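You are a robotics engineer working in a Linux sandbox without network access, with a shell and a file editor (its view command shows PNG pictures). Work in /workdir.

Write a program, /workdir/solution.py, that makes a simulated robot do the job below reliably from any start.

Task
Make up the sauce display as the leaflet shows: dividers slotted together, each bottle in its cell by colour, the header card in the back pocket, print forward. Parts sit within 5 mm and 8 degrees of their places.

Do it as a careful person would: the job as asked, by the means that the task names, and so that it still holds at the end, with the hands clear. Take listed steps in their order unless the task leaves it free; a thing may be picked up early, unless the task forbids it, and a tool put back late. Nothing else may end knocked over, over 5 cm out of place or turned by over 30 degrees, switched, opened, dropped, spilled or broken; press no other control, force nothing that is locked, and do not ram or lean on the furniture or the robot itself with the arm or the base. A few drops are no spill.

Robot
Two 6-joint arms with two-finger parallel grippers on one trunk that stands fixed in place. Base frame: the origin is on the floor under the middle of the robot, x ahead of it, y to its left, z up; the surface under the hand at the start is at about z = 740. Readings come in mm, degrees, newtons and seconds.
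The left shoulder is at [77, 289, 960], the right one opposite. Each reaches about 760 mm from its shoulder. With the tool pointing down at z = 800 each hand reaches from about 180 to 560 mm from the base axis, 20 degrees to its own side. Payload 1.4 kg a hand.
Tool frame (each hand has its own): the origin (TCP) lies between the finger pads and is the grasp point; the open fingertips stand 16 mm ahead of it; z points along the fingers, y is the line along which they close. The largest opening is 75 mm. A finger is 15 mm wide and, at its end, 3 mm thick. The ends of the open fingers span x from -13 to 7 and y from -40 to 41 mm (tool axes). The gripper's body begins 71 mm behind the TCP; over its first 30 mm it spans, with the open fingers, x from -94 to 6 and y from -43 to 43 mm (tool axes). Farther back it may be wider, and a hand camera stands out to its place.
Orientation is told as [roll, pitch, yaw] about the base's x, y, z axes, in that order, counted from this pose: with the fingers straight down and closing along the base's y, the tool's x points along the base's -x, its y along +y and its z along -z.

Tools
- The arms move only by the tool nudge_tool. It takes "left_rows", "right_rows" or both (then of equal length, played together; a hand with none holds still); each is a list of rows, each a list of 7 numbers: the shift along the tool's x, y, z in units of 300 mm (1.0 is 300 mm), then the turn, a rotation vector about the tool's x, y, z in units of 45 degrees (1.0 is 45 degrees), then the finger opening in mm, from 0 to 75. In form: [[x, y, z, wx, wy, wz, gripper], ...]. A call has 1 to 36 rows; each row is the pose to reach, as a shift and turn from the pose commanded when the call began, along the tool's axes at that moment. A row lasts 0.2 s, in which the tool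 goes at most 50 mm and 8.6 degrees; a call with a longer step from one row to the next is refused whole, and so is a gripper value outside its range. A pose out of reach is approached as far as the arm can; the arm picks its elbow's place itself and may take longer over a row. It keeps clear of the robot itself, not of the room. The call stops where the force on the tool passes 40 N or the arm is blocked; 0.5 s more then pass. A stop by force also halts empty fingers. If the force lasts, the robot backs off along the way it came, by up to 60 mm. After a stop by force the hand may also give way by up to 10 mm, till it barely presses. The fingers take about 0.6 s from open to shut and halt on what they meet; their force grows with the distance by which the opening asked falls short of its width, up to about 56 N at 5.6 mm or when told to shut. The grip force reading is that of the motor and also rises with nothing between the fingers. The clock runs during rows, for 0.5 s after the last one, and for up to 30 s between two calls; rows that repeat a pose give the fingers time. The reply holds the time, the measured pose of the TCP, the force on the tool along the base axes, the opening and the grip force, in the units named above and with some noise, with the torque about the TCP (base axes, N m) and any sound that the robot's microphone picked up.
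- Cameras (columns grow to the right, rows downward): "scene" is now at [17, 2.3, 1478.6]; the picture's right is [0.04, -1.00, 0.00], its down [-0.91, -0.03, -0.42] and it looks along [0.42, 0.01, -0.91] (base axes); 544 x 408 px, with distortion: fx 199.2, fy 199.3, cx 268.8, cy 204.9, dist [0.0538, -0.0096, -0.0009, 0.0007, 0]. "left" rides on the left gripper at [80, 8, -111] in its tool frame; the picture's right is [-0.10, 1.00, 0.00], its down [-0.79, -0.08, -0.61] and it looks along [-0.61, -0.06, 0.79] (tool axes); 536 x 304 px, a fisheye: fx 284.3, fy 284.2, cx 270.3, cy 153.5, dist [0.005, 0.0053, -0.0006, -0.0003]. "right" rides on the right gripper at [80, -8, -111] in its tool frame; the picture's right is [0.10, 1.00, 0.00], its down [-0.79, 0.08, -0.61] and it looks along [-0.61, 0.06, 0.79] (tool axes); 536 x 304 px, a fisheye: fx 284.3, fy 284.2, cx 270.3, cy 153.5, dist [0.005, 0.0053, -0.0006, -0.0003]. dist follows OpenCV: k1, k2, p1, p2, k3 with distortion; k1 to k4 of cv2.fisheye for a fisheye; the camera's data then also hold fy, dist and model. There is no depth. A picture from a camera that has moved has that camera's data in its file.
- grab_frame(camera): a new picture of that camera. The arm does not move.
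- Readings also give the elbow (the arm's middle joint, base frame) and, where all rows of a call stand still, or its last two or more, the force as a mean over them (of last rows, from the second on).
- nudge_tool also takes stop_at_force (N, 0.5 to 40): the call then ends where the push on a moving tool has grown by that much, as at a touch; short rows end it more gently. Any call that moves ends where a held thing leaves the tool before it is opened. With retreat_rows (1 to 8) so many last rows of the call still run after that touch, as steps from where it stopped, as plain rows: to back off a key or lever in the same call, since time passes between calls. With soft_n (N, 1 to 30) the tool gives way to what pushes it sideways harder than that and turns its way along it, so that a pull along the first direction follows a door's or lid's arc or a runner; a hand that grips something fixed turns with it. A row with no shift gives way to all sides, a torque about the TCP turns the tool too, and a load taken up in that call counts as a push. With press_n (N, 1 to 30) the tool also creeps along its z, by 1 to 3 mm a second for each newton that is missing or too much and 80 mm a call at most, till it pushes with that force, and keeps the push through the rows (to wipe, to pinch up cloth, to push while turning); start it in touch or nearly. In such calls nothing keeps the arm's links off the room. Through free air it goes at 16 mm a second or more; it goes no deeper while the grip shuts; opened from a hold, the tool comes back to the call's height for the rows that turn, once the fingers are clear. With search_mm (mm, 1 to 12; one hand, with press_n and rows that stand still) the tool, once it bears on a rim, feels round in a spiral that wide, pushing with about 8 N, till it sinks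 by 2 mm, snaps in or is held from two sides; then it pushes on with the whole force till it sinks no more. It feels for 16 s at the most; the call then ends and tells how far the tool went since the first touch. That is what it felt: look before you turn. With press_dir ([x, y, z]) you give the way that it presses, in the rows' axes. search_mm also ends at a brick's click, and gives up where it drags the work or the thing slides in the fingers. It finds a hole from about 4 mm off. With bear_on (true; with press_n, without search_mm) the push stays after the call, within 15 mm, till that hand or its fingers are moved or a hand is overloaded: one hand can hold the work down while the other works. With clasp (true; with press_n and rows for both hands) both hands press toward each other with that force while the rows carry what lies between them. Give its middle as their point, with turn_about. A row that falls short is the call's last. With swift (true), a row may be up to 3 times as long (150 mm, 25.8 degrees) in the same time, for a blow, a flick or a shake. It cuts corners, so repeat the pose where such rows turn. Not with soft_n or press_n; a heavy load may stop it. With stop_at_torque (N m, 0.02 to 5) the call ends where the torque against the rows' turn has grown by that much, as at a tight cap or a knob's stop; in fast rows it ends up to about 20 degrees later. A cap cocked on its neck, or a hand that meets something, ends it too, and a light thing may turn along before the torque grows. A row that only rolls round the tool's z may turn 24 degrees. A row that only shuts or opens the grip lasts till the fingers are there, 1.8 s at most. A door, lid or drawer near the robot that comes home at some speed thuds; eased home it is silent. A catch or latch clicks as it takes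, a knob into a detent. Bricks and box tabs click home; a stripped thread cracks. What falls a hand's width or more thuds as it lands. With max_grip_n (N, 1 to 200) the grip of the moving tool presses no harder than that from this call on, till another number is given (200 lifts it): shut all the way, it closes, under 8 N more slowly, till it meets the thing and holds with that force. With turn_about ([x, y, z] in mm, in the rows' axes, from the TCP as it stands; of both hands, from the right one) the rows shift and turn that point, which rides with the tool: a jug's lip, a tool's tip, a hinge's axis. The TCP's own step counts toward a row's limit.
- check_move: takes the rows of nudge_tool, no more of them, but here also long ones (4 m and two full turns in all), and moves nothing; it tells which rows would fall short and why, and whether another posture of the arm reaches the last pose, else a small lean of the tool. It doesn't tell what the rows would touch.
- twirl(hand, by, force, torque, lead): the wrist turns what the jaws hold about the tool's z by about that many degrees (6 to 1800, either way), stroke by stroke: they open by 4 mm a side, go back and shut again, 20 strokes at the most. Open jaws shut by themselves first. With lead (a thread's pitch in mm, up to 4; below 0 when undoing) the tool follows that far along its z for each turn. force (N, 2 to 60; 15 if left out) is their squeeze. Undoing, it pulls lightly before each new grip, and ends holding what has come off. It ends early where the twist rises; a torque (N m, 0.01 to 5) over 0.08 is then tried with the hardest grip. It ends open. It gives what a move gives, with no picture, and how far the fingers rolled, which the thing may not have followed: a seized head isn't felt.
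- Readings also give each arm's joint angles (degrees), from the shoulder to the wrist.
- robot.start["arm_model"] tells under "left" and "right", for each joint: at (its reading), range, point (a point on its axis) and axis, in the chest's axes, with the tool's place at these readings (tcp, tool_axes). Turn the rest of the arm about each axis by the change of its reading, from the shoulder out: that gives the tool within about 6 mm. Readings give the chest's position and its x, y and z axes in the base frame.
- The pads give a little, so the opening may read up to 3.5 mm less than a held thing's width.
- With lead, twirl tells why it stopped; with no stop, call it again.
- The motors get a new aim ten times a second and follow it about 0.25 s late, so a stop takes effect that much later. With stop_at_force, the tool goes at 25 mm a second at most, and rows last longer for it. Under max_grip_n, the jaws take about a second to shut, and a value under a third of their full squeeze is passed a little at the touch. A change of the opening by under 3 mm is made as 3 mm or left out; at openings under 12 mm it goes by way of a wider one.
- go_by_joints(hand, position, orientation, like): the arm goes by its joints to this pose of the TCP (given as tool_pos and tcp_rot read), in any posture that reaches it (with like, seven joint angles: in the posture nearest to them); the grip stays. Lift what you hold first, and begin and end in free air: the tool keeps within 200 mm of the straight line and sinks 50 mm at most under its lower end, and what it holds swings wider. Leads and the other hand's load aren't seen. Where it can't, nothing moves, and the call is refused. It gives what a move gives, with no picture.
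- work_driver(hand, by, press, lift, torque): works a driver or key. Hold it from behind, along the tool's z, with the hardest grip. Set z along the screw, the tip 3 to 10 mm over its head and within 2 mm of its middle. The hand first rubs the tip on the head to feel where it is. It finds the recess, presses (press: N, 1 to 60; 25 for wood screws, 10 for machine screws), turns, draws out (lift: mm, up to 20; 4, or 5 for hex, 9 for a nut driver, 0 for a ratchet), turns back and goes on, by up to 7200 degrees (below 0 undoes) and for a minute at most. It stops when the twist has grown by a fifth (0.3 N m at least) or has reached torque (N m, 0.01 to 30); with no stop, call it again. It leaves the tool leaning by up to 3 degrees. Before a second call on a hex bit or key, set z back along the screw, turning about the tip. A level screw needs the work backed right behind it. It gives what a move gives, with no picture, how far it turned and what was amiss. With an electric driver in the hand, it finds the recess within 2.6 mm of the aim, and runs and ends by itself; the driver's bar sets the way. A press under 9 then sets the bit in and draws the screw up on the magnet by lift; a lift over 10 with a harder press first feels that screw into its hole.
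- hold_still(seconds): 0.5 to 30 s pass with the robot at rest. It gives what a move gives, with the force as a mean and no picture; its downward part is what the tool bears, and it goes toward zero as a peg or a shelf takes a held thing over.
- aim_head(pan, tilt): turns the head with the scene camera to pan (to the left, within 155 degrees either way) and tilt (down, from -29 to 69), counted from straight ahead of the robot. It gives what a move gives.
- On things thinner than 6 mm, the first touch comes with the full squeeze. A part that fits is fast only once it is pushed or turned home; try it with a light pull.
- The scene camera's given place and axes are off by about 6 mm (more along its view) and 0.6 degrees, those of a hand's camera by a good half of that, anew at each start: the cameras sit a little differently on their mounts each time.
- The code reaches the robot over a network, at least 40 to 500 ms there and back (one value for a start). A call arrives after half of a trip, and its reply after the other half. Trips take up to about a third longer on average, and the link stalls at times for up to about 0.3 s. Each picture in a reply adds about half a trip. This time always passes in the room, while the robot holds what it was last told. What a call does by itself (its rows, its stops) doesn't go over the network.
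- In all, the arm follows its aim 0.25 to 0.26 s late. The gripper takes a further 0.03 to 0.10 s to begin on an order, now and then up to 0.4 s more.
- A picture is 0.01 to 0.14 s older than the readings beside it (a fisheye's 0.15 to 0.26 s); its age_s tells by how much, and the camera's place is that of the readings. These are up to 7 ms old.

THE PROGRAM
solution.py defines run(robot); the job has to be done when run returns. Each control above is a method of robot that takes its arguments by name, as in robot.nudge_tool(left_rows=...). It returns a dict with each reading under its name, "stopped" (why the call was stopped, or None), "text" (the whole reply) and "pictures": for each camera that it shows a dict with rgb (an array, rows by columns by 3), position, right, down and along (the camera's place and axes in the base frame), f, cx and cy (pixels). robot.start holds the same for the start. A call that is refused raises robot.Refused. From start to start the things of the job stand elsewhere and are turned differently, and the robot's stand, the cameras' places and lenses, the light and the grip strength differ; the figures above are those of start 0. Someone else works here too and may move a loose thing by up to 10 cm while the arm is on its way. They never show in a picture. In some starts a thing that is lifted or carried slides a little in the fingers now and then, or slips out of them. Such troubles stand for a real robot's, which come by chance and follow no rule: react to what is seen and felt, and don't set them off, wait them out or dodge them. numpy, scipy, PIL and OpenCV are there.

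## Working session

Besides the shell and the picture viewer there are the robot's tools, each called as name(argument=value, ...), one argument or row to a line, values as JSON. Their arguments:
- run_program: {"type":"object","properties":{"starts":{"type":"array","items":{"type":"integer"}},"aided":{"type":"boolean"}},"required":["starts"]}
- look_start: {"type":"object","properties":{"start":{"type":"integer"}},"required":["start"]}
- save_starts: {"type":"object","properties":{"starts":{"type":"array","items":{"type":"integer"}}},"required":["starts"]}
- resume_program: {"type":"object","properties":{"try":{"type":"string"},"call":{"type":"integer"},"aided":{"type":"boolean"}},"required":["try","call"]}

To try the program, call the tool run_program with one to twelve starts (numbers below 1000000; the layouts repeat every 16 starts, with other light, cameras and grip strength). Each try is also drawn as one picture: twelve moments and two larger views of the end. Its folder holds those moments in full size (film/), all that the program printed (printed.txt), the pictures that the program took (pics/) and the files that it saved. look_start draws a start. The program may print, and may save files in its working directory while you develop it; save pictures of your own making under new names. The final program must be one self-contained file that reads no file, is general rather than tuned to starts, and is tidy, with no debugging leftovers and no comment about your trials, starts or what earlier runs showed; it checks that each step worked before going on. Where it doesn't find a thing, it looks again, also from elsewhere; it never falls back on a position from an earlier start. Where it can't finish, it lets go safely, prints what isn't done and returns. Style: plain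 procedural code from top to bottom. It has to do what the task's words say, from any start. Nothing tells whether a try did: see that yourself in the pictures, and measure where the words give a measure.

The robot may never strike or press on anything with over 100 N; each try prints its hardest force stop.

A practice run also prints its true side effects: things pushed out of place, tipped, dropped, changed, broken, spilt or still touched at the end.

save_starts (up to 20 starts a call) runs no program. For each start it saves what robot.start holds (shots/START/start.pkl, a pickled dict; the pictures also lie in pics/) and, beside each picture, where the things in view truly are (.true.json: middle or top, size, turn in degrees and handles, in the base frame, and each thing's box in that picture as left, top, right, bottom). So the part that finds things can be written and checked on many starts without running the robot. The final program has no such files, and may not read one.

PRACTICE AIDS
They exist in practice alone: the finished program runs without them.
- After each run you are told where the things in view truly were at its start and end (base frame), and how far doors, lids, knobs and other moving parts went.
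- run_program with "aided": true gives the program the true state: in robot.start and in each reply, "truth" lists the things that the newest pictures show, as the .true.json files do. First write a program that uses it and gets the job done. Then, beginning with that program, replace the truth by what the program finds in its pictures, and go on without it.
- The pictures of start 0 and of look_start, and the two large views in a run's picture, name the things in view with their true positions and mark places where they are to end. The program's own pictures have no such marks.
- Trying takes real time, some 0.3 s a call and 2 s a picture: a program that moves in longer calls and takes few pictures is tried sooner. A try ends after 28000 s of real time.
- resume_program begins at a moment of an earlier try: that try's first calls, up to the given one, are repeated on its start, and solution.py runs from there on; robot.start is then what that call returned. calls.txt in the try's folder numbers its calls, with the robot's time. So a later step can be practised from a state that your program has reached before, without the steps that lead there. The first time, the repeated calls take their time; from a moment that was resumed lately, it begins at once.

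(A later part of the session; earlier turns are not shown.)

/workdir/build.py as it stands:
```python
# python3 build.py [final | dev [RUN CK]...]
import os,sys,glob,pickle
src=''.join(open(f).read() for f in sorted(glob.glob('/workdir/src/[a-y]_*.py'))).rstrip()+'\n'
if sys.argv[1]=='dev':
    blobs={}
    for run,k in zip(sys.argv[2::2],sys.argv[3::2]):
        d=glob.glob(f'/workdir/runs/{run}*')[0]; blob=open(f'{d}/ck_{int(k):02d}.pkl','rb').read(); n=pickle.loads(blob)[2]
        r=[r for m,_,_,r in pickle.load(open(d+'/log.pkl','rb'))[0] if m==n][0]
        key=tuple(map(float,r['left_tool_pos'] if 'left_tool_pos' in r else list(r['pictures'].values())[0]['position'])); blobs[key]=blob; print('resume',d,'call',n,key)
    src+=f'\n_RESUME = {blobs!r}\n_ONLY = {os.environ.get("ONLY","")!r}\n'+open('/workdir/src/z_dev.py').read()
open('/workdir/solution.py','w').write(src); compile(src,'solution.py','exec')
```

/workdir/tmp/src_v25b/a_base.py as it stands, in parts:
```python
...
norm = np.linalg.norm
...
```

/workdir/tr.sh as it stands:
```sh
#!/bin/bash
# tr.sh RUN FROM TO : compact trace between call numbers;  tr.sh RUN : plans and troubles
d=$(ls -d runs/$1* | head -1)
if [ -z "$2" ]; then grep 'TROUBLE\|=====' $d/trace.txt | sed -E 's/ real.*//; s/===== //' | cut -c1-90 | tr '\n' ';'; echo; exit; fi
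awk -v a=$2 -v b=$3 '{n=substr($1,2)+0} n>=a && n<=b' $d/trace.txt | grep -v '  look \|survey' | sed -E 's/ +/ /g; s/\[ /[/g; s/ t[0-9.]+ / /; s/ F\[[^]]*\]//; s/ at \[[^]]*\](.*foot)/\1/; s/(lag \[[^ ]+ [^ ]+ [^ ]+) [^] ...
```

```bash
cd /workdir; python3 fin.py 030; cat > t66.py <<'E'
import sys,re,glob,subprocess
back=int(sys.argv[1])
for run,j in zip(sys.argv[2::2],sys.argv[3::2]):
    L=open(glob.glob(f'runs/{run}*')[0]+'/trace.txt').read().split('===== ck')[6+int(j)].split('\n')
    i=max(k for k,l in enumerate(L) if '-- let_go' in l); a=int(L[i].split(']')[0][1:])
    print(run,[l for l in L if 'plan' in l][-1][:170]); print(subprocess.run(['./tr.sh',run,str(a-back),str(a+4)],capture_output=True,text=True).stdout)
E
W=140 python3 t66.py 22 030 2
```

```text
030_start137 boards 2.1 yaw 4 tilt 0 bottles 0.9 2.5 2.2 4.0 1.3 1.2 0.8 0.4 0.7 1.8
030 [407] plan green right cost 0.62 hold [  0.   0. 105.] tilt 39 angle -15 skew 0 part [  38.5 -439.4    0. ] seat [ 23.7 -47.4   9.5]
[421] R n18 lag [0.6 3.2 11.2] gap 24.1 foot [-2.9 -90.9 145.6]
[422] R n5 lag [3.3 2.2 2.7] gap 24.1 foot [19.1 -49.5 101.3]
[422] -- lower
[424] part green R74/0.86 L92/0.63 foot [20.4 -50.5 101.5] up [0.4 0.4] yaw 150 e [-0.2 -1.1 -0.5] tilt 0 yaw -15.0
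[424] cell  R50/0.72 L101/0.91 foot [0.2 0.1 9.5] up [0.2 0. ] yaw 90 e [-0.6 -0.8 -0.5] tilt 0 yaw -90.0
[424] cell  R0/0.00 L31/0.90 foot [0. -23.3 9.5] up [0. 0.1] yaw -0 e [-1. -1.2 -0.5] tilt 0 yaw 0.0
[424] cell  R0/0.00 L31/0.87 foot [0. -70.8 9.5] up [0. 0.2] yaw -0 e [-1. -0.7 -0.5] tilt 0 yaw 0.0
[424] offset [0.4 0.4 0. ]
[425] R n3 lag [3. 2.7 2.9] gap 24.1 foot [24. -47.8 95.8]
[426] R n3 lag [2.9 2. 6.5] gap 24.1 foot [23.5 -46.2 86.7]
[428] part green R70/0.87 L92/0.57 R71/0.86 L92/0.54 R88/0.86 L92/0.55 foot [23.3 -46.5 86.3] up [0.4 0.3] yaw 150 e [-0.2 -1.2 0.3] tilt 1 
[428] cell  R53/0.70 L102/0.90 foot [0.1 0.2 9.5] up [0.2 0. ] yaw 90 e [-0.7 -0.8 -0.5] tilt 0 yaw -90.0
[428] cell  R0/0.00 L31/0.87 foot [0. -23.3 9.5] up [0. 0.1] yaw -0 e [-1. -1.3 -0.5] tilt 0 yaw 0.0
[428] cell  R0/0.00 L25/0.96 foot [0. -70.8 9.5] up [0. 0.1] yaw -0 e [-1. -0.7 -0.5] tilt 0 yaw 0.0
[428] offset [0.3 0.3 0. ]
[429] R n3 lag [3.2 0.9 9.5] gap 24.1 foot [23.1 -46.1 77.9]
[430] R n3 lag [3.9 -0.1 7.8] gap 24.1 foot [23.1 -46.3 74.1]
[431] R n3 lag [4.1 -0.1 8.3] gap 24.1 foot [23.8 -46.6 68.1]
[432] R n3 lag [3.4 0.1 4.1] gap 24.1 foot [25.3 -46.7 66.8]
[433] R n3 lag [3.6 0.4 3.3] gap 24.1 foot [25.2 -46.7 62. ]
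[434] R n3 lag [3.3 0.3 3.1] gap 24.1 foot [24.4 -46.8 56.7]
[435] R n3 lag [3.8 0.7 3.3] gap 24.1 foot [23.4 -47.3 51.1]
[436] R n3 lag [3.1 0.2 3.7] gap 24.1 foot [24.8 -46.3 45.2]
[437] R n4 lag [3.4 0.5 3.5] gap 24.1 foot [23.8 -47.4 36.4]
[438] R n4 lag [3.5 0.3 2.5] gap 24.1 foot [24. -46.8 28.3]
[439] R n4 lag [3.8 0.8 3.] gap 24.1 foot [22.6 -48.5 18.9]
[441] part green R61/0.59 L44/0.70 R56/0.59 L44/0.70 R64/0.59 L42/0.67 R63/0.24 L40/0.50 R73/0.18 L43/0.44 R67/0.13 L32/0.19 foot [22.2 -48.
[441] cell  R83/0.84 L102/0.90 foot [0.2 0.2 9.5] up [0.2 0. ] yaw 90 e [-0.7 -0.8 -0.5] tilt 0 yaw -90.0
[441] cell  R23/0.96 L30/0.93 foot [0. -23.4 9.5] up [-0. 0.1] yaw 3 e [-1. -1.4 -0.5] tilt 0 yaw 4.0
[441] cell  R38/0.95 L25/0.92 foot [0. -70.7 9.5] up [-0. 0.1] yaw 0 e [-1. -0.6 -0.5] tilt 0 yaw 0.0
[441] offset [0.4 1.1 0. ]
[442] R n3 lag [3. 1.1 3.5] gap 24.1 foot [24.8 -48. 13. ]
[443] R n3 lag [2.6 0.5 1.5] gap 24.1 foot [24.8 -46.8 10. ]
[443] -- let_go
[444] R n2 at [26.9 -44.4 117.4] lag [0.2 -0.8 -0.] gap 40.1 
[445] R n6 at [26.5 -44. 156.5] lag [0.3 -0.3 5.6] gap 40.1 
[447] part green R82/0.71 L76/0.75 foot [25.3 -45.1 9.5] up [0. -0.] yaw 150 e [-0.7 -1.2 -0.5] tilt 0 yaw -16.0
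[447] ===== ck 9 red real 787s
```

run_program(
  starts=[134,136,140,141,142,143,144,145,146,147,148,149],
  aided=true,
)

```text
start 134: the program ran to its end; ended at 1366 s after 807 calls; force stops 0; side effects: none; picture: runs/031_start134/film.png
truly, at the start (base frame, mm): long divider middle [435.0, 0.0, 780.0], turned -90.0 degrees; short divider middle [660.0, 250.0, 780.0], turned 0.0 degrees; short divider middle [660.0, 195.0, 780.0], turned 0.0 degrees; short divider middle [660.0, -195.0, 780.0], turned 0.0 degrees; short divider middle [660.0, -250.0, 780.0], turned 0.0 degrees; header card middle [690.0, 0.0, 838.0], turned -90.0 degrees; red sauce bottle middle [394.0, 303.0, 796.0], turned 53.0 degrees; red sauce bottle middle [533.0, 164.0, 796.0], turned -80.0 degrees; green sauce bottle middle [467.0, 169.0, 796.0], turned -64.0 degrees; green sauce bottle middle [534.0, 402.0, 796.0], turned -70.0 degrees; yellow sauce bottle middle [393.0, -307.0, 796.0], turned 13.0 degrees; yellow sauce bottle middle [523.0, 241.0, 796.0], turned -94.0 degrees; green sauce bottle middle [530.0, -181.0, 796.0], turned -136.0 degrees; green sauce bottle middle [522.0, -366.0, 796.0], turned -136.0 degrees; red sauce bottle middle [418.0, -226.0, 796.0], turned -121.0 degrees; red sauce bottle middle [517.0, -302.0, 796.0], turned 90.0 degrees
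truly, at the end (base frame, mm): long divider middle [565.0, -1.0, 784.0], turned -90.0 degrees; short divider middle [565.0, 23.0, 784.0], turned -2.0 degrees; short divider middle [565.0, 70.0, 784.0], turned 1.0 degrees; short divider middle [565.0, -25.0, 784.0], turned 1.0 degrees; short divider middle [565.0, -73.0, 784.0], turned 0.0 degrees; header card middle [616.0, 1.0, 842.0], turned -90.0 degrees; red sauce bottle middle [590.0, 94.0, 806.0], turned -52.0 degrees; red sauce bottle middle [543.0, 93.0, 806.0], turned -95.0 degrees; green sauce bottle middle [543.0, 46.0, 806.0], turned -109.0 degrees; green sauce bottle middle [590.0, 47.0, 806.0], turned -84.0 degrees; yellow sauce bottle middle [542.0, 1.0, 806.0], turned 74.0 degrees; yellow sauce bottle middle [588.0, -1.0, 806.0], turned -62.0 degrees; green sauce bottle middle [588.0, -47.0, 806.0], turned -76.0 degrees; green sauce bottle middle [542.0, -48.0, 806.0], turned -46.0 degrees; red sauce bottle middle [589.0, -97.0, 806.0], turned -31.0 degrees; red sauce bottle middle [541.0, -95.0, 806.0], turned 135.0 degrees
yellow: a move ended early: stopped in row 5 (left hand): the held thing left the tool; the commanded pose is now the measured one
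red: the fingers missed the part

start 136: the program ran to its end; ended at 1395 s after 840 calls; force stops 0; side effects: none; picture: runs/031_start136/film.png
truly, at the start (base frame, mm): long divider middle [385.0, 150.0, 780.0], turned -90.0 degrees; short divider middle [610.0, 400.0, 780.0], turned 0.0 degrees; short divider middle [610.0, 345.0, 780.0], turned 0.0 degrees; short divider middle [610.0, -45.0, 780.0], turned 0.0 degrees; short divider middle [610.0, -100.0, 780.0], turned 0.0 degrees; header card middle [640.0, 150.0, 838.0], turned -90.0 degrees; red sauce bottle middle [457.0, 403.0, 796.0], turned 33.0 degrees; red sauce bottle middle [522.0, 357.0, 796.0], turned -2.0 degrees; green sauce bottle middle [452.0, 324.0, 796.0], turned 87.0 degrees; green sauce bottle middle [362.0, 508.0, 796.0], turned 126.0 degrees; yellow sauce bottle middle [361.0, -152.0, 796.0], turned 150.0 degrees; yellow sauce bottle middle [630.0, 498.0, 796.0], turned -121.0 degrees; green sauce bottle middle [498.0, -44.0, 796.0], turned -87.0 degrees; green sauce bottle middle [581.0, -256.0, 796.0], turned 121.0 degrees; red sauce bottle middle [341.0, 59.0, 796.0], turned 158.0 degrees; red sauce bottle middle [381.0, -57.0, 796.0], turned -62.0 degrees
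truly, at the end (base frame, mm): long divider middle [515.0, 150.0, 784.0], turned -90.0 degrees; short divider middle [515.0, 173.0, 784.0], turned 0.0 degrees; short divider middle [515.0, 220.0, 784.0], turned 0.0 degrees; short divider middle [515.0, 126.0, 784.0], turned -2.0 degrees; short divider middle [515.0, 78.0, 784.0], turned 1.0 degrees; header card middle [565.0, 149.0, 842.0], turned -90.0 degrees; red sauce bottle middle [492.0, 243.0, 806.0], turned 3.0 degrees; red sauce bottle middle [538.0, 246.0, 806.0], turned -61.0 degrees; green sauce bottle middle [491.0, 197.0, 806.0], turned 12.0 degrees; green sauce bottle middle [539.0, 196.0, 806.0], turned 66.0 degrees; yellow sauce bottle middle [493.0, 151.0, 806.0], turned 106.0 degrees; yellow sauce bottle middle [537.0, 150.0, 806.0], turned -151.0 degrees; green sauce bottle middle [492.0, 104.0, 806.0], turned -102.0 degrees; green sauce bottle middle [539.0, 104.0, 806.0], turned 136.0 degrees; red sauce bottle middle [490.0, 55.0, 806.0], turned 98.0 degrees; red sauce bottle middle [539.0, 54.0, 806.0], turned -62.0 degrees

start 140: the program ran to its end; ended at 1363 s after 771 calls; force stops 0; side effects: none; picture: runs/031_start140/film.png
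truly, at the start (base frame, mm): long divider middle [335.0, 0.0, 780.0], turned -90.0 degrees; short divider middle [560.0, 250.0, 780.0], turned 0.0 degrees; short divider middle [560.0, 195.0, 780.0], turned 0.0 degrees; short divider middle [560.0, -195.0, 780.0], turned 0.0 degrees; short divider middle [560.0, -250.0, 780.0], turned 0.0 degrees; header card middle [590.0, 0.0, 838.0], turned -90.0 degrees; red sauce bottle middle [336.0, 303.0, 796.0], turned 122.0 degrees; red sauce bottle middle [476.0, 177.0, 796.0], turned -95.0 degrees; green sauce bottle middle [376.0, 130.0, 796.0], turned -168.0 degrees; green sauce bottle middle [410.0, 376.0, 796.0], turned 33.0 degrees; yellow sauce bottle middle [465.0, -341.0, 796.0], turned 121.0 degrees; yellow sauce bottle middle [424.0, 292.0, 796.0], turned -112.0 degrees; green sauce bottle middle [471.0, -183.0, 796.0], turned -66.0 degrees; green sauce bottle middle [642.0, -310.0, 796.0], turned 35.0 degrees; red sauce bottle middle [338.0, -180.0, 796.0], turned 35.0 degrees; red sauce bottle middle [398.0, -298.0, 796.0], turned -86.0 degrees
truly, at the end (base frame, mm): long divider middle [466.0, 1.0, 784.0], turned -90.0 degrees; short divider middle [466.0, 72.0, 784.0], turned -5.0 degrees; short divider middle [466.0, 24.0, 784.0], turned -1.0 degrees; short divider middle [466.0, -23.0, 784.0], turned 4.0 degrees; short divider middle [466.0, -70.0, 784.0], turned 2.0 degrees; header card middle [517.0, 0.0, 842.0], turned -90.0 degrees; red sauce bottle middle [442.0, 96.0, 806.0], turned 107.0 degrees; red sauce bottle middle [489.0, 95.0, 806.0], turned -155.0 degrees; green sauce bottle middle [489.0, 45.0, 806.0], turned 132.0 degrees; green sauce bottle middle [443.0, 49.0, 806.0], turned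 3.0 degrees; yellow sauce bottle middle [490.0, 1.0, 806.0], turned -164.0 degrees; yellow sauce bottle middle [443.0, 0.0, 806.0], turned -127.0 degrees; green sauce bottle middle [488.0, -44.0, 806.0], turned -23.0 degrees; green sauce bottle middle [442.0, -47.0, 806.0], turned 80.0 degrees; red sauce bottle middle [440.0, -95.0, 806.0], turned 20.0 degrees; red sauce bottle middle [488.0, -94.0, 806.0], turned -11.0 degrees

start 141: the program ran to its end; ended at 1288 s after 771 calls; force stops 0; side effects: none; picture: runs/031_start141/film.png
truly, at the start (base frame, mm): long divider middle [385.0, 0.0, 780.0], turned -90.0 degrees; short divider middle [610.0, 250.0, 780.0], turned 0.0 degrees; short divider middle [610.0, 195.0, 780.0], turned 0.0 degrees; short divider middle [610.0, -195.0, 780.0], turned 0.0 degrees; short divider middle [610.0, -250.0, 780.0], turned 0.0 degrees; header card middle [640.0, 0.0, 838.0], turned -90.0 degrees; red sauce bottle middle [408.0, 270.0, 796.0], turned -163.0 degrees; red sauce bottle middle [520.0, 235.0, 796.0], turned -122.0 degrees; green sauce bottle middle [374.0, 199.0, 796.0], turned -141.0 degrees; green sauce bottle middle [422.0, 362.0, 796.0], turned -101.0 degrees; yellow sauce bottle middle [384.0, -320.0, 796.0], turned -159.0 degrees; yellow sauce bottle middle [589.0, 333.0, 796.0], turned -117.0 degrees; green sauce bottle middle [485.0, -171.0, 796.0], turned -85.0 degrees; green sauce bottle middle [491.0, -406.0, 796.0], turned 13.0 degrees; red sauce bottle middle [355.0, -159.0, 796.0], turned -31.0 degrees; red sauce bottle middle [374.0, -241.0, 796.0], turned 52.0 degrees
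truly, at the end (base frame, mm): long divider middle [516.0, -1.0, 784.0], turned -90.0 degrees; short divider middle [515.0, 23.0, 784.0], turned -2.0 degrees; short divider middle [515.0, 71.0, 784.0], turned 0.0 degrees; short divider middle [515.0, -24.0, 784.0], turned 1.0 degrees; short divider middle [516.0, -71.0, 784.0], turned 3.0 degrees; header card middle [565.0, 0.0, 842.0], turned -90.0 degrees; red sauce bottle middle [490.0, 95.0, 806.0], turned -163.0 degrees; red sauce bottle middle [537.0, 95.0, 806.0], turned -136.0 degrees; green sauce bottle middle [493.0, 46.0, 806.0], turned 174.0 degrees; green sauce bottle middle [540.0, 44.0, 806.0], turned -146.0 degrees; yellow sauce bottle middle [492.0, -1.0, 806.0], turned -84.0 degrees; yellow sauce bottle middle [541.0, 0.0, 806.0], turned -117.0 degrees; green sauce bottle middle [492.0, -47.0, 806.0], turned -100.0 degrees; green sauce bottle middle [540.0, -46.0, 806.0], turned 103.0 degrees; red sauce bottle middle [540.0, -92.0, 806.0], turned 45.0 degrees; red sauce bottle middle [492.0, -96.0, 806.0], turned 52.0 degrees

start 142: the program ran to its end; ended at 1429 s after 853 calls; force stops 0; side effects: none; picture: runs/031_start142/film.png
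truly, at the start (base frame, mm): long divider middle [435.0, -50.0, 780.0], turned -90.0 degrees; short divider middle [660.0, 200.0, 780.0], turned 0.0 degrees; short divider middle [660.0, 145.0, 780.0], turned 0.0 degrees; short divider middle [660.0, -245.0, 780.0], turned 0.0 degrees; short divider middle [660.0, -300.0, 780.0], turned 0.0 degrees; header card middle [690.0, -50.0, 838.0], turned -90.0 degrees; red sauce bottle middle [429.0, 293.0, 796.0], turned 71.0 degrees; red sauce bottle middle [520.0, 144.0, 796.0], turned -109.0 degrees; green sauce bottle middle [420.0, 175.0, 796.0], turned -178.0 degrees; green sauce bottle middle [502.0, 337.0, 796.0], turned -56.0 degrees; yellow sauce bottle middle [389.0, -361.0, 796.0], turned 92.0 degrees; yellow sauce bottle middle [696.0, 275.0, 796.0], turned 74.0 degrees; green sauce bottle middle [528.0, -246.0, 796.0], turned 159.0 degrees; green sauce bottle middle [540.0, -408.0, 796.0], turned -94.0 degrees; red sauce bottle middle [410.0, -224.0, 796.0], turned -112.0 degrees; red sauce bottle middle [531.0, -326.0, 796.0], turned 102.0 degrees
truly, at the end (base frame, mm): long divider middle [566.0, -49.0, 784.0], turned -90.0 degrees; short divider middle [565.0, 22.0, 784.0], turned -1.0 degrees; short divider middle [565.0, -25.0, 784.0], turned 0.0 degrees; short divider middle [565.0, -73.0, 784.0], turned -2.0 degrees; short divider middle [565.0, -120.0, 784.0], turned 0.0 degrees; header card middle [616.0, -48.0, 842.0], turned -90.0 degrees; red sauce bottle middle [543.0, 45.0, 806.0], turned -3.0 degrees; red sauce bottle middle [589.0, 43.0, 806.0], turned 176.0 degrees; green sauce bottle middle [589.0, -2.0, 806.0], turned 107.0 degrees; green sauce bottle middle [543.0, -3.0,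 806.0], turned -131.0 degrees; yellow sauce bottle middle [544.0, -47.0, 806.0], turned 151.0 degrees; yellow sauce bottle middle [589.0, -50.0, 806.0], turned 29.0 degrees; green sauce bottle middle [541.0, -97.0, 806.0], turned 173.0 degrees; green sauce bottle middle [588.0, -96.0, 806.0], turned -34.0 degrees; red sauce bottle middle [589.0, -143.0, 806.0], turned -38.0 degrees; red sauce bottle middle [541.0, -144.0, 806.0], turned 117.0 degrees
yellow: the part does not stand in its place

start 143: the program ran to its end; ended at 1356 s after 766 calls; force stops 0; side effects: none; picture: runs/031_start143/film.png
truly, at the start (base frame, mm): long divider middle [335.0, 100.0, 780.0], turned -90.0 degrees; short divider middle [560.0, 350.0, 780.0], turned 0.0 degrees; short divider middle [560.0, 295.0, 780.0], turned 0.0 degrees; short divider middle [560.0, -95.0, 780.0], turned 0.0 degrees; short divider middle [560.0, -150.0, 780.0], turned 0.0 degrees; header card middle [590.0, 100.0, 838.0], turned -90.0 degrees; red sauce bottle middle [320.0, 343.0, 796.0], turned 96.0 degrees; red sauce bottle middle [465.0, 311.0, 796.0], turned -103.0 degrees; green sauce bottle middle [367.0, 257.0, 796.0], turned 14.0 degrees; green sauce bottle middle [387.0, 347.0, 796.0], turned 59.0 degrees; yellow sauce bottle middle [328.0, -167.0, 796.0], turned -100.0 degrees; yellow sauce bottle middle [340.0, 419.0, 796.0], turned 135.0 degrees; green sauce bottle middle [430.0, -73.0, 796.0], turned -69.0 degrees; green sauce bottle middle [568.0, -236.0, 796.0], turned -85.0 degrees; red sauce bottle middle [338.0, -99.0, 796.0], turned -114.0 degrees; red sauce bottle middle [474.0, -146.0, 796.0], turned -83.0 degrees
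truly, at the end (base frame, mm): long divider middle [465.0, 100.0, 784.0], turned -90.0 degrees; short divider middle [465.0, 123.0, 784.0], turned 0.0 degrees; short divider middle [465.0, 170.0, 784.0], turned -1.0 degrees; short divider middle [465.0, 28.0, 784.0], turned 2.0 degrees; short divider middle [465.0, 76.0, 784.0], turned 0.0 degrees; header card middle [515.0, 100.0, 842.0], turned -90.0 degrees; red sauce bottle middle [440.0, 194.0, 806.0], turned 66.0 degrees; red sauce bottle middle [488.0, 192.0, 806.0], turned -178.0 degrees; green sauce bottle middle [488.0, 147.0, 806.0], turned -91.0 degrees; green sauce bottle middle [440.0, 147.0, 806.0], turned 44.0 degrees; yellow sauce bottle middle [442.0, 99.0, 806.0], turned -159.0 degrees; yellow sauce bottle middle [489.0, 98.0, 806.0], turned 15.0 degrees; green sauce bottle middle [442.0, 54.0, 806.0], turned -24.0 degrees; green sauce bottle middle [489.0, 55.0, 806.0], turned -25.0 degrees; red sauce bottle middle [441.0, 4.0, 806.0], turned -144.0 degrees; red sauce bottle middle [488.0, 6.0, 806.0], turned -38.0 degrees

start 144: the program ran to its end; ended at 1234 s after 770 calls; force stops 0; side effects: none; picture: runs/031_start144/film.png
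truly, at the start (base frame, mm): long divider middle [335.0, 0.0, 780.0], turned -90.0 degrees; short divider middle [560.0, 250.0, 780.0], turned 0.0 degrees; short divider middle [560.0, 195.0, 780.0], turned 0.0 degrees; short divider middle [560.0, -195.0, 780.0], turned 0.0 degrees; short divider middle [560.0, -250.0, 780.0], turned 0.0 degrees; header card middle [590.0, 0.0, 838.0], turned -90.0 degrees; red sauce bottle middle [296.0, 321.0, 796.0], turned 138.0 degrees; red sauce bottle middle [453.0, 165.0, 796.0], turned -80.0 degrees; green sauce bottle middle [330.0, 227.0, 796.0], turned 64.0 degrees; green sauce bottle middle [504.0, 392.0, 796.0], turned -19.0 degrees; yellow sauce bottle middle [360.0, -342.0, 796.0], turned 110.0 degrees; yellow sauce bottle middle [468.0, 279.0, 796.0], turned -118.0 degrees; green sauce bottle middle [454.0, -191.0, 796.0], turned -95.0 degrees; green sauce bottle middle [568.0, -394.0, 796.0], turned -22.0 degrees; red sauce bottle middle [358.0, -215.0, 796.0], turned -60.0 degrees; red sauce bottle middle [444.0, -329.0, 796.0], turned 129.0 degrees
truly, at the end (base frame, mm): long divider middle [465.0, 0.0, 784.0], turned -90.0 degrees; short divider middle [465.0, 24.0, 784.0], turned 0.0 degrees; short divider middle [465.0, 71.0, 784.0], turned 0.0 degrees; short divider middle [465.0, -23.0, 784.0], turned 0.0 degrees; short divider middle [466.0, -71.0, 784.0], turned 5.0 degrees; header card middle [515.0, 1.0, 842.0], turned -90.0 degrees; red sauce bottle middle [441.0, 94.0, 806.0], turned 78.0 degrees; red sauce bottle middle [489.0, 94.0, 806.0], turned -95.0 degrees; green sauce bottle middle [440.0, 48.0, 806.0], turned 80.0 degrees; green sauce bottle middle [489.0, 47.0, 806.0], turned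 -108.0 degrees; yellow sauce bottle middle [441.0, -1.0, 806.0], turned 110.0 degrees; yellow sauce bottle middle [489.0, -1.0, 806.0], turned -118.0 degrees; green sauce bottle middle [442.0, -46.0, 806.0], turned -94.0 degrees; green sauce bottle middle [489.0, -45.0, 806.0], turned 53.0 degrees; red sauce bottle middle [441.0, -95.0, 806.0], turned -60.0 degrees; red sauce bottle middle [490.0, -91.0, 806.0], turned -156.0 degrees

start 145: the program ran to its end; ended at 1439 s after 866 calls; force stops 0; side effects: none; picture: runs/031_start145/film.png
truly, at the start (base frame, mm): long divider middle [385.0, 100.0, 780.0], turned -90.0 degrees; short divider middle [610.0, 350.0, 780.0], turned 0.0 degrees; short divider middle [610.0, 295.0, 780.0], turned 0.0 degrees; short divider middle [610.0, -95.0, 780.0], turned 0.0 degrees; short divider middle [610.0, -150.0, 780.0], turned 0.0 degrees; header card middle [640.0, 100.0, 838.0], turned -90.0 degrees; red sauce bottle middle [474.0, 349.0, 796.0], turned -64.0 degrees; red sauce bottle middle [506.0, 264.0, 796.0], turned 14.0 degrees; green sauce bottle middle [364.0, 318.0, 796.0], turned 65.0 degrees; green sauce bottle middle [355.0, 393.0, 796.0], turned 178.0 degrees; yellow sauce bottle middle [399.0, -196.0, 796.0], turned 3.0 degrees; yellow sauce bottle middle [626.0, 415.0, 796.0], turned 153.0 degrees; green sauce bottle middle [442.0, -79.0, 796.0], turned 85.0 degrees; green sauce bottle middle [603.0, -233.0, 796.0], turned -145.0 degrees; red sauce bottle middle [349.0, -85.0, 796.0], turned -168.0 degrees; red sauce bottle middle [517.0, -102.0, 796.0], turned -72.0 degrees
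truly, at the end (base frame, mm): long divider middle [515.0, 100.0, 784.0], turned -90.0 degrees; short divider middle [515.0, 124.0, 784.0], turned -2.0 degrees; short divider middle [515.0, 171.0, 784.0], turned 0.0 degrees; short divider middle [516.0, 76.0, 784.0], turned 4.0 degrees; short divider middle [516.0, 29.0, 784.0], turned 3.0 degrees; header card middle [565.0, 99.0, 842.0], turned -90.0 degrees; red sauce bottle middle [538.0, 194.0, 806.0], turned -127.0 degrees; red sauce bottle middle [491.0, 196.0, 806.0], turned 58.0 degrees; green sauce bottle middle [492.0, 147.0, 806.0], turned 50.0 degrees; green sauce bottle middle [538.0, 146.0, 806.0], turned 27.0 degrees; yellow sauce bottle middle [493.0, 101.0, 806.0], turned -42.0 degrees; yellow sauce bottle middle [538.0, 99.0, 806.0], turned 138.0 degrees; green sauce bottle middle [492.0, 52.0, 806.0], turned 115.0 degrees; green sauce bottle middle [541.0, 55.0, 806.0], turned -39.0 degrees; red sauce bottle middle [491.0, 6.0, 806.0], turned 162.0 degrees; red sauce bottle middle [540.0, 8.0, 806.0], turned -43.0 degrees
yellow: a move ended early: stopped in row 5 (left hand): the held thing left the tool; the commanded pose is now the measured one
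red: a move ended early: stopped in row 5 (left hand): the held thing left the tool; the commanded pose is now the measured one

start 146: the program ran to its end; ended at 1351 s after 810 calls; force stops 0; side effects: none; picture: runs/031_start146/film.png
truly, at the start (base frame, mm): long divider middle [385.0, 50.0, 780.0], turned -90.0 degrees; short divider middle [610.0, 300.0, 780.0], turned 0.0 degrees; short divider middle [610.0, 245.0, 780.0], turned 0.0 degrees; short divider middle [610.0, -145.0, 780.0], turned 0.0 degrees; short divider middle [610.0, -200.0, 780.0], turned 0.0 degrees; header card middle [640.0, 50.0, 838.0], turned -90.0 degrees; red sauce bottle middle [383.0, 371.0, 796.0], turned -83.0 degrees; red sauce bottle middle [468.0, 256.0, 796.0], turned 14.0 degrees; green sauce bottle middle [360.0, 282.0, 796.0], turned -66.0 degrees; green sauce bottle middle [577.0, 353.0, 796.0], turned 152.0 degrees; yellow sauce bottle middle [365.0, -228.0, 796.0], turned -146.0 degrees; yellow sauce bottle middle [479.0, 370.0, 796.0], turned -160.0 degrees; green sauce bottle middle [466.0, -124.0, 796.0], turned -155.0 degrees; green sauce bottle middle [521.0, -388.0, 796.0], turned -145.0 degrees; red sauce bottle middle [475.0, -205.0, 796.0], turned -94.0 degrees; red sauce bottle middle [450.0, -297.0, 796.0], turned 116.0 degrees
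truly, at the end (base frame, mm): long divider middle [515.0, 49.0, 784.0], turned -90.0 degrees; short divider middle [515.0, 72.0, 784.0], turned -1.0 degrees; short divider middle [515.0, 121.0, 784.0], turned 0.0 degrees; short divider middle [516.0, 26.0, 784.0], turned 0.0 degrees; short divider middle [516.0, -22.0, 784.0], turned 0.0 degrees; header card middle [565.0, 49.0, 842.0], turned -90.0 degrees; red sauce bottle middle [493.0, 144.0, 806.0], turned -113.0 degrees; red sauce bottle middle [539.0, 144.0, 806.0], turned -76.0 degrees; green sauce bottle middle [492.0, 97.0, 806.0], turned -66.0 degrees; green sauce bottle middle [538.0, 96.0, 806.0], turned 48.0 degrees; yellow sauce bottle middle [493.0, 50.0, 806.0], turned 169.0 degrees; yellow sauce bottle middle [540.0, 49.0, 806.0], turned -175.0 degrees; green sauce bottle middle [491.0, 2.0, 806.0], turned -170.0 degrees; green sauce bottle middle [540.0, 4.0, 806.0], turned -114.0 degrees; red sauce bottle middle [492.0, -45.0, 806.0], turned -155.0 degrees; red sauce bottle middle [539.0, -43.0, 806.0], turned -154.0 degrees

start 147: the program ran to its end; ended at 1443 s after 784 calls; force stops 0; side effects: none; picture: runs/031_start147/film.png
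truly, at the start (base frame, mm): long divider middle [385.0, 100.0, 780.0], turned -90.0 degrees; short divider middle [610.0, 350.0, 780.0], turned 0.0 degrees; short divider middle [610.0, 295.0, 780.0], turned 0.0 degrees; short divider middle [610.0, -95.0, 780.0], turned 0.0 degrees; short divider middle [610.0, -150.0, 780.0], turned 0.0 degrees; header card middle [640.0, 100.0, 838.0], turned -90.0 degrees; red sauce bottle middle [358.0, 383.0, 796.0], turned -121.0 degrees; red sauce bottle middle [487.0, 266.0, 796.0], turned -109.0 degrees; green sauce bottle middle [404.0, 256.0, 796.0], turned 77.0 degrees; green sauce bottle middle [459.0, 457.0, 796.0], turned -17.0 degrees; yellow sauce bottle middle [381.0, -260.0, 796.0], turned 24.0 degrees; yellow sauce bottle middle [501.0, 379.0, 796.0], turned -45.0 degrees; green sauce bottle middle [500.0, -79.0, 796.0], turned 88.0 degrees; green sauce bottle middle [479.0, -307.0, 796.0], turned 4.0 degrees; red sauce bottle middle [390.0, -120.0, 796.0], turned -98.0 degrees; red sauce bottle middle [534.0, -205.0, 796.0], turned -21.0 degrees
truly, at the end (base frame, mm): long divider middle [516.0, 100.0, 784.0], turned -90.0 degrees; short divider middle [515.0, 123.0, 784.0], turned 0.0 degrees; short divider middle [516.0, 170.0, 784.0], turned 0.0 degrees; short divider middle [516.0, 28.0, 784.0], turned 0.0 degrees; short divider middle [516.0, 76.0, 784.0], turned 0.0 degrees; header card middle [567.0, 99.0, 842.0], turned -90.0 degrees; red sauce bottle middle [492.0, 194.0, 806.0], turned -151.0 degrees; red sauce bottle middle [540.0, 195.0, 806.0], turned -154.0 degrees; green sauce bottle middle [491.0, 149.0, 806.0], turned 63.0 degrees; green sauce bottle middle [539.0, 147.0, 806.0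], turned -77.0 degrees; yellow sauce bottle middle [492.0, 100.0, 806.0], turned 69.0 degrees; yellow sauce bottle middle [540.0, 99.0, 806.0], turned -90.0 degrees; green sauce bottle middle [539.0, 54.0, 806.0], turned 73.0 degrees; green sauce bottle middle [491.0, 54.0, 806.0], turned 79.0 degrees; red sauce bottle middle [492.0, 6.0, 806.0], turned -113.0 degrees; red sauce bottle middle [538.0, 6.0, 806.0], turned 69.0 degrees

start 148: the program ran to its end; ended at 1247 s after 794 calls; force stops 0; side effects: none; picture: runs/031_start148/film.png
truly, at the start (base frame, mm): long divider middle [335.0, 150.0, 780.0], turned -90.0 degrees; short divider middle [560.0, 400.0, 780.0], turned 0.0 degrees; short divider middle [560.0, 345.0, 780.0], turned 0.0 degrees; short divider middle [560.0, -45.0, 780.0], turned 0.0 degrees; short divider middle [560.0, -100.0, 780.0], turned 0.0 degrees; header card middle [590.0, 150.0, 838.0], turned -90.0 degrees; red sauce bottle middle [390.0, 418.0, 796.0], turned -93.0 degrees; red sauce bottle middle [439.0, 335.0, 796.0], turned -42.0 degrees; green sauce bottle middle [329.0, 366.0, 796.0], turned -92.0 degrees; green sauce bottle middle [397.0, 529.0, 796.0], turned -42.0 degrees; yellow sauce bottle middle [365.0, -102.0, 796.0], turned -44.0 degrees; yellow sauce bottle middle [562.0, 467.0, 796.0], turned -84.0 degrees; green sauce bottle middle [449.0, -19.0, 796.0], turned -61.0 degrees; green sauce bottle middle [551.0, -208.0, 796.0], turned 156.0 degrees; red sauce bottle middle [350.0, -26.0, 796.0], turned 40.0 degrees; red sauce bottle middle [477.0, -173.0, 796.0], turned -80.0 degrees
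truly, at the end (base frame, mm): long divider middle [465.0, 149.0, 784.0], turned -90.0 degrees; short divider middle [465.0, 173.0, 784.0], turned -1.0 degrees; short divider middle [465.0, 220.0, 784.0], turned -1.0 degrees; short divider middle [465.0, 79.0, 784.0], turned 2.0 degrees; short divider middle [465.0, 126.0, 784.0], turned 1.0 degrees; header card middle [515.0, 150.0, 842.0], turned -90.0 degrees; red sauce bottle middle [443.0, 244.0, 806.0], turned -123.0 degrees; red sauce bottle middle [487.0, 244.0, 806.0], turned -147.0 degrees; green sauce bottle middle [441.0, 197.0, 806.0], turned -137.0 degrees; green sauce bottle middle [489.0, 195.0, 806.0], turned -147.0 degrees; yellow sauce bottle middle [442.0, 151.0, 806.0], turned -59.0 degrees; yellow sauce bottle middle [489.0, 149.0, 806.0], turned -114.0 degrees; green sauce bottle middle [443.0, 103.0, 806.0], turned -61.0 degrees; green sauce bottle middle [491.0, 104.0, 806.0], turned -130.0 degrees; red sauce bottle middle [441.0, 56.0, 806.0], turned 10.0 degrees; red sauce bottle middle [490.0, 58.0, 806.0], turned -6.0 degrees

start 149: the program ran to its end; ended at 1274 s after 763 calls; force stops 0; side effects: none; picture: runs/031_start149/film.png
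truly, at the start (base frame, mm): long divider middle [385.0, 0.0, 780.0], turned -90.0 degrees; short divider middle [610.0, 250.0, 780.0], turned 0.0 degrees; short divider middle [610.0, 195.0, 780.0], turned 0.0 degrees; short divider middle [610.0, -195.0, 780.0], turned 0.0 degrees; short divider middle [610.0, -250.0, 780.0], turned 0.0 degrees; header card middle [640.0, 0.0, 838.0], turned -90.0 degrees; red sauce bottle middle [345.0, 232.0, 796.0], turned 69.0 degrees; red sauce bottle middle [487.0, 163.0, 796.0], turned -155.0 degrees; green sauce bottle middle [380.0, 160.0, 796.0], turned 133.0 degrees; green sauce bottle middle [420.0, 296.0, 796.0], turned 122.0 degrees; yellow sauce bottle middle [415.0, -309.0, 796.0], turned -175.0 degrees; yellow sauce bottle middle [515.0, 304.0, 796.0], turned -47.0 degrees; green sauce bottle middle [515.0, -202.0, 796.0], turned -50.0 degrees; green sauce bottle middle [613.0, -308.0, 796.0], turned -174.0 degrees; red sauce bottle middle [386.0, -187.0, 796.0], turned -77.0 degrees; red sauce bottle middle [511.0, -314.0, 796.0], turned -103.0 degrees
truly, at the end (base frame, mm): long divider middle [516.0, -1.0, 784.0], turned -90.0 degrees; short divider middle [516.0, 23.0, 784.0], turned 0.0 degrees; short divider middle [516.0, 70.0, 784.0], turned 0.0 degrees; short divider middle [516.0, -25.0, 784.0], turned 1.0 degrees; short divider middle [516.0, -73.0, 784.0], turned 3.0 degrees; header card middle [567.0, 0.0, 842.0], turned -90.0 degrees; red sauce bottle middle [490.0, 94.0, 806.0], turned 69.0 degrees; red sauce bottle middle [538.0, 93.0, 806.0], turned 175.0 degrees; green sauce bottle middle [491.0, 47.0, 806.0], turned 178.0 degrees; green sauce bottle middle [539.0, 47.0, 806.0],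 turned 47.0 degrees; yellow sauce bottle middle [492.0, 0.0, 806.0], turned -130.0 degrees; yellow sauce bottle middle [539.0, -1.0, 806.0], turned -62.0 degrees; green sauce bottle middle [540.0, -46.0, 806.0], turned -5.0 degrees; green sauce bottle middle [491.0, -49.0, 806.0], turned -159.0 degrees; red sauce bottle middle [492.0, -96.0, 806.0], turned -77.0 degrees; red sauce bottle middle [541.0, -94.0, 806.0], turned -13.0 degrees
```

```bash
cd /workdir; cp -r src tmp/src_v26; python3 fin.py 031; python3 t65.py 031 | tail -10; W=130 python3 t66.py 5 031_start144 4 031_start141 1 031_start140 2 | grep -v "cell\|offset"
```

```text
031_start134 boards 1.8 yaw 2 tilt 0 bottles 1.3 1.1 1.4 1.1 2.1 2.4 2.0 1.1 0.7 0.6
031_start136 boards 1.8 yaw 2 tilt 1 bottles 1.5 1.5 2.0 1.5 1.1 1.9 0.7 1.7 1.5 1.6
031_start140 boards 1.4 yaw 5 tilt 0 bottles 0.1 2.5 1.4 3.6 1.4 1.2 2.1 1.4 0.6 1.6
031_start141 boards 1.5 yaw 3 tilt 2 bottles 2.0 3.6 2.0 1.7 3.1 1.6 2.0 1.1 0.6 1.2
031_start142 boards 2.1 yaw 2 tilt 0 bottles 1.9 0.6 0.0 1.8 1.9 1.4 1.5 3.9 0.7 1.1
031_start143 boards 1.5 yaw 2 tilt 1 bottles 3.1 1.1 2.0 2.5 1.4 1.8 1.6 1.1 1.5 1.2
031_start144 boards 1.8 yaw 5 tilt 2 bottles 0.9 0.5 1.0 2.5 4.0 1.1 1.7 1.2 1.5 0.6
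031_start145 boards 1.8 yaw 4 tilt 2 bottles 1.4 1.8 1.4 3.1 3.1 1.2 0.6 1.7 0.7 1.1
031_start146 boards 1.8 yaw 1 tilt 1 bottles 0.9 1.8 1.4 1.7 1.9 1.7 0.6 1.4 0.8 0.4
031_start147 boards 1.4 yaw 0 tilt 0 bottles 1.0 0.5 1.4 1.5 1.4 1.0 1.7 0.4 1.6 1.0
031_start148 boards 1.5 yaw 2 tilt 2 bottles 2.2 2.5 1.0 2.5 3.1 1.7 0.7 1.1 1.5 1.1
031_start149 boards 2.0 yaw 3 tilt 0 bottles 2.2 0.5 1.0 1.7 2.2 1.8 0.7 0.4 1.7 1.2
0 [ 0.1 -0.8] [1.  0.8] [ 0.1 -0.7] [1.  0.7]
1 [-0.  -1.3] [0.8 1.1] [-0.1 -1.2] [0.6 1.1]
2 [0.5 1.8] [1.  0.7] [0.3 1.8] [1.  0.7]
3 [-0.4 -0.8] [1.1 1. ] [-0.5 -0.8] [1. 1.]
4 [0.3 1.5] [0.9 1.6] [0.2 1.4] [0.9 1.7]
5 [0.8 0.2] [0.8 0.9] [0.8 0.3] [0.8 1.1]
6 [ 0.1 -0.1] [1.1 0.9] [ 0.1 -0.2] [1.1 0.9]
7 [0.2 0.4] [0.6 1. ] [0.2 0.4] [0.6 1. ]
8 [ 0.1 -0.6] [1.2 0.9] [ 0.1 -0.6] [1.2 0.9]
9 [-0.4 -0. ] [0.7 0.8] [-0.4 -0. ] [0.7 0.8]
031_start144 [442] plan red right cost 0.49 hold [  0.   0. 105.] tilt 32 angle 0 skew 0 part [ -21.5 -328.1   -0. ] seat [ 23.7 -94.8   9.5]
[475] R n4 lag [3.1 1.5 1.8] gap 24.1 foot [23.7 -94.4 25.7]
[477] part red R81/0.83 L39/0.67 foot [22.6 -94.9 25.5] up [0.2 0.3] yaw 165 e [-0.2 -1.6 -0.5] tilt 1 yaw -156.0
[478] R n4 lag [3. 1.4 1.5] gap 24.1 foot [23.5 -95.3 16.9]
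[479] R n3 lag [2.7 1.2 1.8] gap 24.1 foot [24.4 -94.7 11.1]
[480] R n3 lag [2.2 0.9 -0.3] gap 24.1 foot [24.5 -94.2 10. ]
[480] -- let_go
[481] R n2 at [24.8 -92.6 116.3] lag [2.3 0.9 -0.8] gap 40.0 
[482] R n6 at [23.6 -92.8 155.8] lag [1.4 0.2 5.3] gap 40.0 
[484] part red R88/0.82 L78/0.91 foot [24.9 -91.7 9.6] up [-0.1 -0.1] yaw 165 e [-0.1 -0.8 -0.4] tilt 0 yaw -156.0
[484] ===== ck 11 yellow real 1467s

031_start141 [314] plan green left cost 0.79 hold [  0.   0. 105.] tilt 39 angle -15 skew 0 part [-93.4 361.   -0. ] seat [23.7 47.4  9.5]
[345] L n4 lag [1.3 -2.1 0.6] gap 24.1 foot [25.8 47.1 34.1]
[346] L n4 lag [2.1 -2.6 2.2] gap 24.1 foot [23. 47.9 23.6]
[348] part green L58/0.55 R47/0.77 L57/0.63 R46/0.72 L61/0.57 R39/0.72 L57/0.44 R49/0.55 L62/0.21 R42/0.33 L80/0.17 R45/0.33 foot 
[349] L n4 lag [2.4 -2.1 0.9] gap 24.1 foot [23.3 47.4 16. ]
[350] L n3 lag [2.3 -1. 1.6] gap 24.1 foot [24. 45.4 9.7]
[350] -- let_go
[351] L n2 at [24.6 45.5 115.9] lag [2.1 -1.1 1.3] gap 40.1 
[352] L n6 at [23.8 45. 155.4] lag [0.7 0.1 5.3] gap 40.1 
[354] part green L79/0.85 R77/0.77 foot [24.5 44.5 9.6] up [0. -0.] yaw 30 e [-0.5 0.4 -0.4] tilt 0 yaw -146.0
[354] ===== ck 8 green real 1198s

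031_start140 [357] plan green right cost 0.55 hold [  0.   0. 105.] tilt 32 angle 30 skew 0 part [   6.7 -183.1    0. ] seat [ 23.7 -47.4   9.5]
[388] R n4 lag [0.7 2.6 1.7] gap 23.8 foot [24.2 -46.8 26.5]
[390] part green R79/0.70 L42/0.74 foot [24.5 -46.3 26.3] up [-0.3 0.1] yaw 165 e [0.2 -1.2 -0.7] tilt 1 yaw -23.0
[390] slid 9.8
[391] R n4 lag [1.3 1.7 0.] gap 23.8 foot [23.4 -46.8 19. ]
[392] R n3 lag [1.4 1.7 -0.2] gap 23.8 foot [23.8 -47.8 13.7]
[393] R n3 lag [1.6 1.6 -1.8] gap 23.8 foot [23.7 -47.2 9.8]
[393] -- let_go
[394] R n2 at [23.7 -46.9 124.6] lag [1.7 1.3 -1.8] gap 39.8 
[395] R n6 at [23.6 -48.1 164. ] lag [0.2 1.4 5.6] gap 39.8 
[397] part green R91/0.71 L82/0.88 foot [23.2 -44.7 9.6] up [-0.1 -0. ] yaw 165 e [0.1 -0.7 -0.4] tilt 0 yaw -23.0
[397] ===== ck 9 red real 1410s
```

```bash
cd /workdir; cat > t68.py <<'E'
import sys,re,glob,numpy as np
np.set_printoptions(precision=2,suppress=True)
V=lambda s:np.array(list(map(float,s.split())))
R=[]
for pre in sys.argv[1:]:
  for d in sorted(glob.glob(f'runs/{pre}*')):
    L=open(d+'/trace.txt').read().split('\n')
    for i,l in enumerate(L):
        if '] plan ' in l: plan=l
        if '-- let_go' in l and 'foot' in L[i-1] and re.search('plan (red|green|yellow)',plan):
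            seat=V(re.search(r'seat \[(.*?)\]',plan)[1])
            if seat[2]<5: continue
            a=V(re.search(r'foot \[(.*?)\]',L[i-1])[1]); post=[m for m in L[i:i+9] if ' part ' in m and 'plan' not in m]
            if not post: continue
            b=V(re.search(r'foot \[(.*?)\]',post[0])[1]); s=1 if ' left ' in plan else -1
            if np.linalg.norm(b-seat)<8: R.append([s,seat[0]>0,*((a-seat)[:2]*(1,s)),*((b-a)[:2]*(1,s)),*((b-seat)[:2]*(1,s))])
R=np.array(R)
for back in (1,0):
    for s in (1,-1):
        r=R[(R[:,0]==s)&(R[:,1]==back),2:]; print('back' if back else 'front',s,len(r),r.mean(0),r.std(0))
print(np.percentile(np.linalg.norm(R[:,-2:],axis=1),[50,90,97,100]))
E
python3 t68.py 030 031; ./tr.sh 031_start134 | tr ';' '\n' | grep TROUB; ./tr.sh 031_start142 | tr ';' '\n' | grep TROUB; grep -h "slid" runs/031*/trace.txt | wc -l
```

```text
back 1 38 [ 0.22 -0.24 -0.09 -0.52  0.13 -0.76] [1.03 0.73 0.64 0.87 0.96 0.89]
back -1 28 [ 0.63 -0.49 -0.12 -0.92  0.51 -1.41] [0.79 0.82 0.51 0.79 0.73 1.01]
front 1 28 [ 0.24 -0.01  0.04  0.01  0.27  0.01] [0.84 0.56 0.63 0.69 0.91 0.68]
front -1 37 [ 0.21 -0.26 -0.05 -0.02  0.16 -0.28] [0.72 0.56 0.59 0.63 0.76 0.73]
[1.17 2.2  2.93 3.52]
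[270] TROUBLE a move ended early: stopped in row 5 (left hand): the held thing left the to
[681] TROUBLE the fingers missed the part
[357] TROUBLE the part does not stand in its place
14
```

```bash
cd /workdir; W=170 ./tr.sh 031_start134 668 695 | cut -c1-210 | head -40; grep "^\[68[0-9]\] TRUTH" runs/031_start134/trace.txt | cut -c100-420
```

```text
[669] part red L82/0.83 R76/0.86 foot [-22. 93.6 9.4] up [-0.1 0. ] yaw 45 e [-0. 0.6 -0.6] tilt 0 yaw -95.0
[669] ===== ck 15 red real 1984s
[670] L n28 at [-362.1 528.8 279.4] lag [-3.1 0. 0.] gap 40.0 
[671] R n25 at [-372.8 -540.9 284.1] lag [1. 1.2 -0.7] gap 75.0 
[672] plan red right cost 1.01 hold [0. 0. 105.] tilt 46 angle 0 skew 0 part [-48.5 -300.5 -0. ] seat [-23.7 -94.8 9.5]
[672] -- watch
[673] L n27 at [-43.2 107. 217.1] lag [-1.7 -1.3 -0.9] gap 75.0 
[673] -- take
[674] R n17 at [-93.4 -301.6 151.2] lag [1.7 1.1 -4.5] gap 62.1 
[675] part red R100/0.76 foot [-46. -301. 0.] up [-0. 0.] yaw 90 e [2. 1. 0.] tilt 0 yaw 90.0
[676] R n4 at [-73.3 -300.4 125.4] lag [4.4 0.6 -1.5] gap 62.1 
[677] part red R113/0.73 foot [-44.5 -301.1 -0. ] up [-0. 0.1] yaw 90 e [3.4 1. -0. ] tilt 0 yaw 90.0
[678] R n4 at [-54.2 -300.5 115. ] lag [3.8 0.3 -2.] gap 62.1 
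[679] R n3 at [-49.4 -300.9 108.6] lag [4.2 0.4 -1.5] gap 62.1 
[680] R n3 at [-44.1 -300.5 106.1] lag [3.6 0. -2.6] gap 62.1 
[681] R n2 at [-42.9 -300.8 105.9] lag [2.4 0.3 -2.4] gap 22.7 
[681] TROUBLE the fingers missed the part
[684] TRUTH l[1,-1,44]y-90 s[0,23,44]y-2 s[0,70,44]y0 s[0,-25,44]y1 s[0,-73,44]y0 h[125,0,98]y-90 r[26,94,66] r[-22,93,66] g[-22,46,66] g[26,46,66] y[-23,1,66] y[23,-1,66
[685] R n2 at [-42.9 -300.7 105.9] lag [2.4 0.2 -2.4] gap 37.8 
[686] R n6 at [-47.2 -300.9 143.6] lag [4. 0.2 2.3] gap 37.8 
[687] L n27 at [-362.9 529. 279.9] lag [-2.3 -0.2 -0.6] gap 75.0 
[688] R n19 at [-374.2 -540.5 281.3] lag [2.3 0.5 1.9] gap 37.8 
[689] -- look_round
[690] R n17 at [-32.9 -421.4 170.5] lag [3.3 2. -3.6] gap 74.9 
[691] part red R196/0.79 foot [-47.1 -300.4 -0. ] up [-0.1 0. ] yaw 90 e [0.7 1.6 -0. ] tilt 0 yaw 90.0
[691] sought red red [-47.3 -300.4 56. ] [-0. 0. 1.] e [0.7 1.6 -0. ] tilt 0 yaw 90.0
[692] L n3 at [-363.2 528.9 279.8] lag [-2. -0.1 -0.5] gap 75.0 
[693] R n17 at [-372.5 -541.4 283.8] lag [0.2 1.2 -0.6] gap 74.9 
[694] plan red right cost 1.02 hold [0. 0. 105.] tilt 46 angle 0 skew 0 part [-48.6 -300.4 -0. ] seat [-23.7 -94.8 9.5]
[694] -- watch
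[695] L n27 at [-44.9 106.6 217.7] lag [-0. -0.9 -1.4] gap 75.0 
[695] -- take
[26,94,66] r[-22,93,66] g[-22,46,66] g[26,46,66] y[-23,1,66] y[23,-1,66] g[24,-47,66] g[-23,-48,66] r[24,-97,66] r[-48,-301,56]
```

```bash
cd /workdir; python3 build.py final; cp solution.py tmp/final_c.py; awk 'length>120' solution.py | wc -l; python3 -m pyflakes solution.py 2>&1 | head; grep -n "truth\|open(\|pickle\|_D\." solution.py | head; wc -l solution.py
```

```text
0
python3.13: No module named pyflakes
1694 solution.py
```

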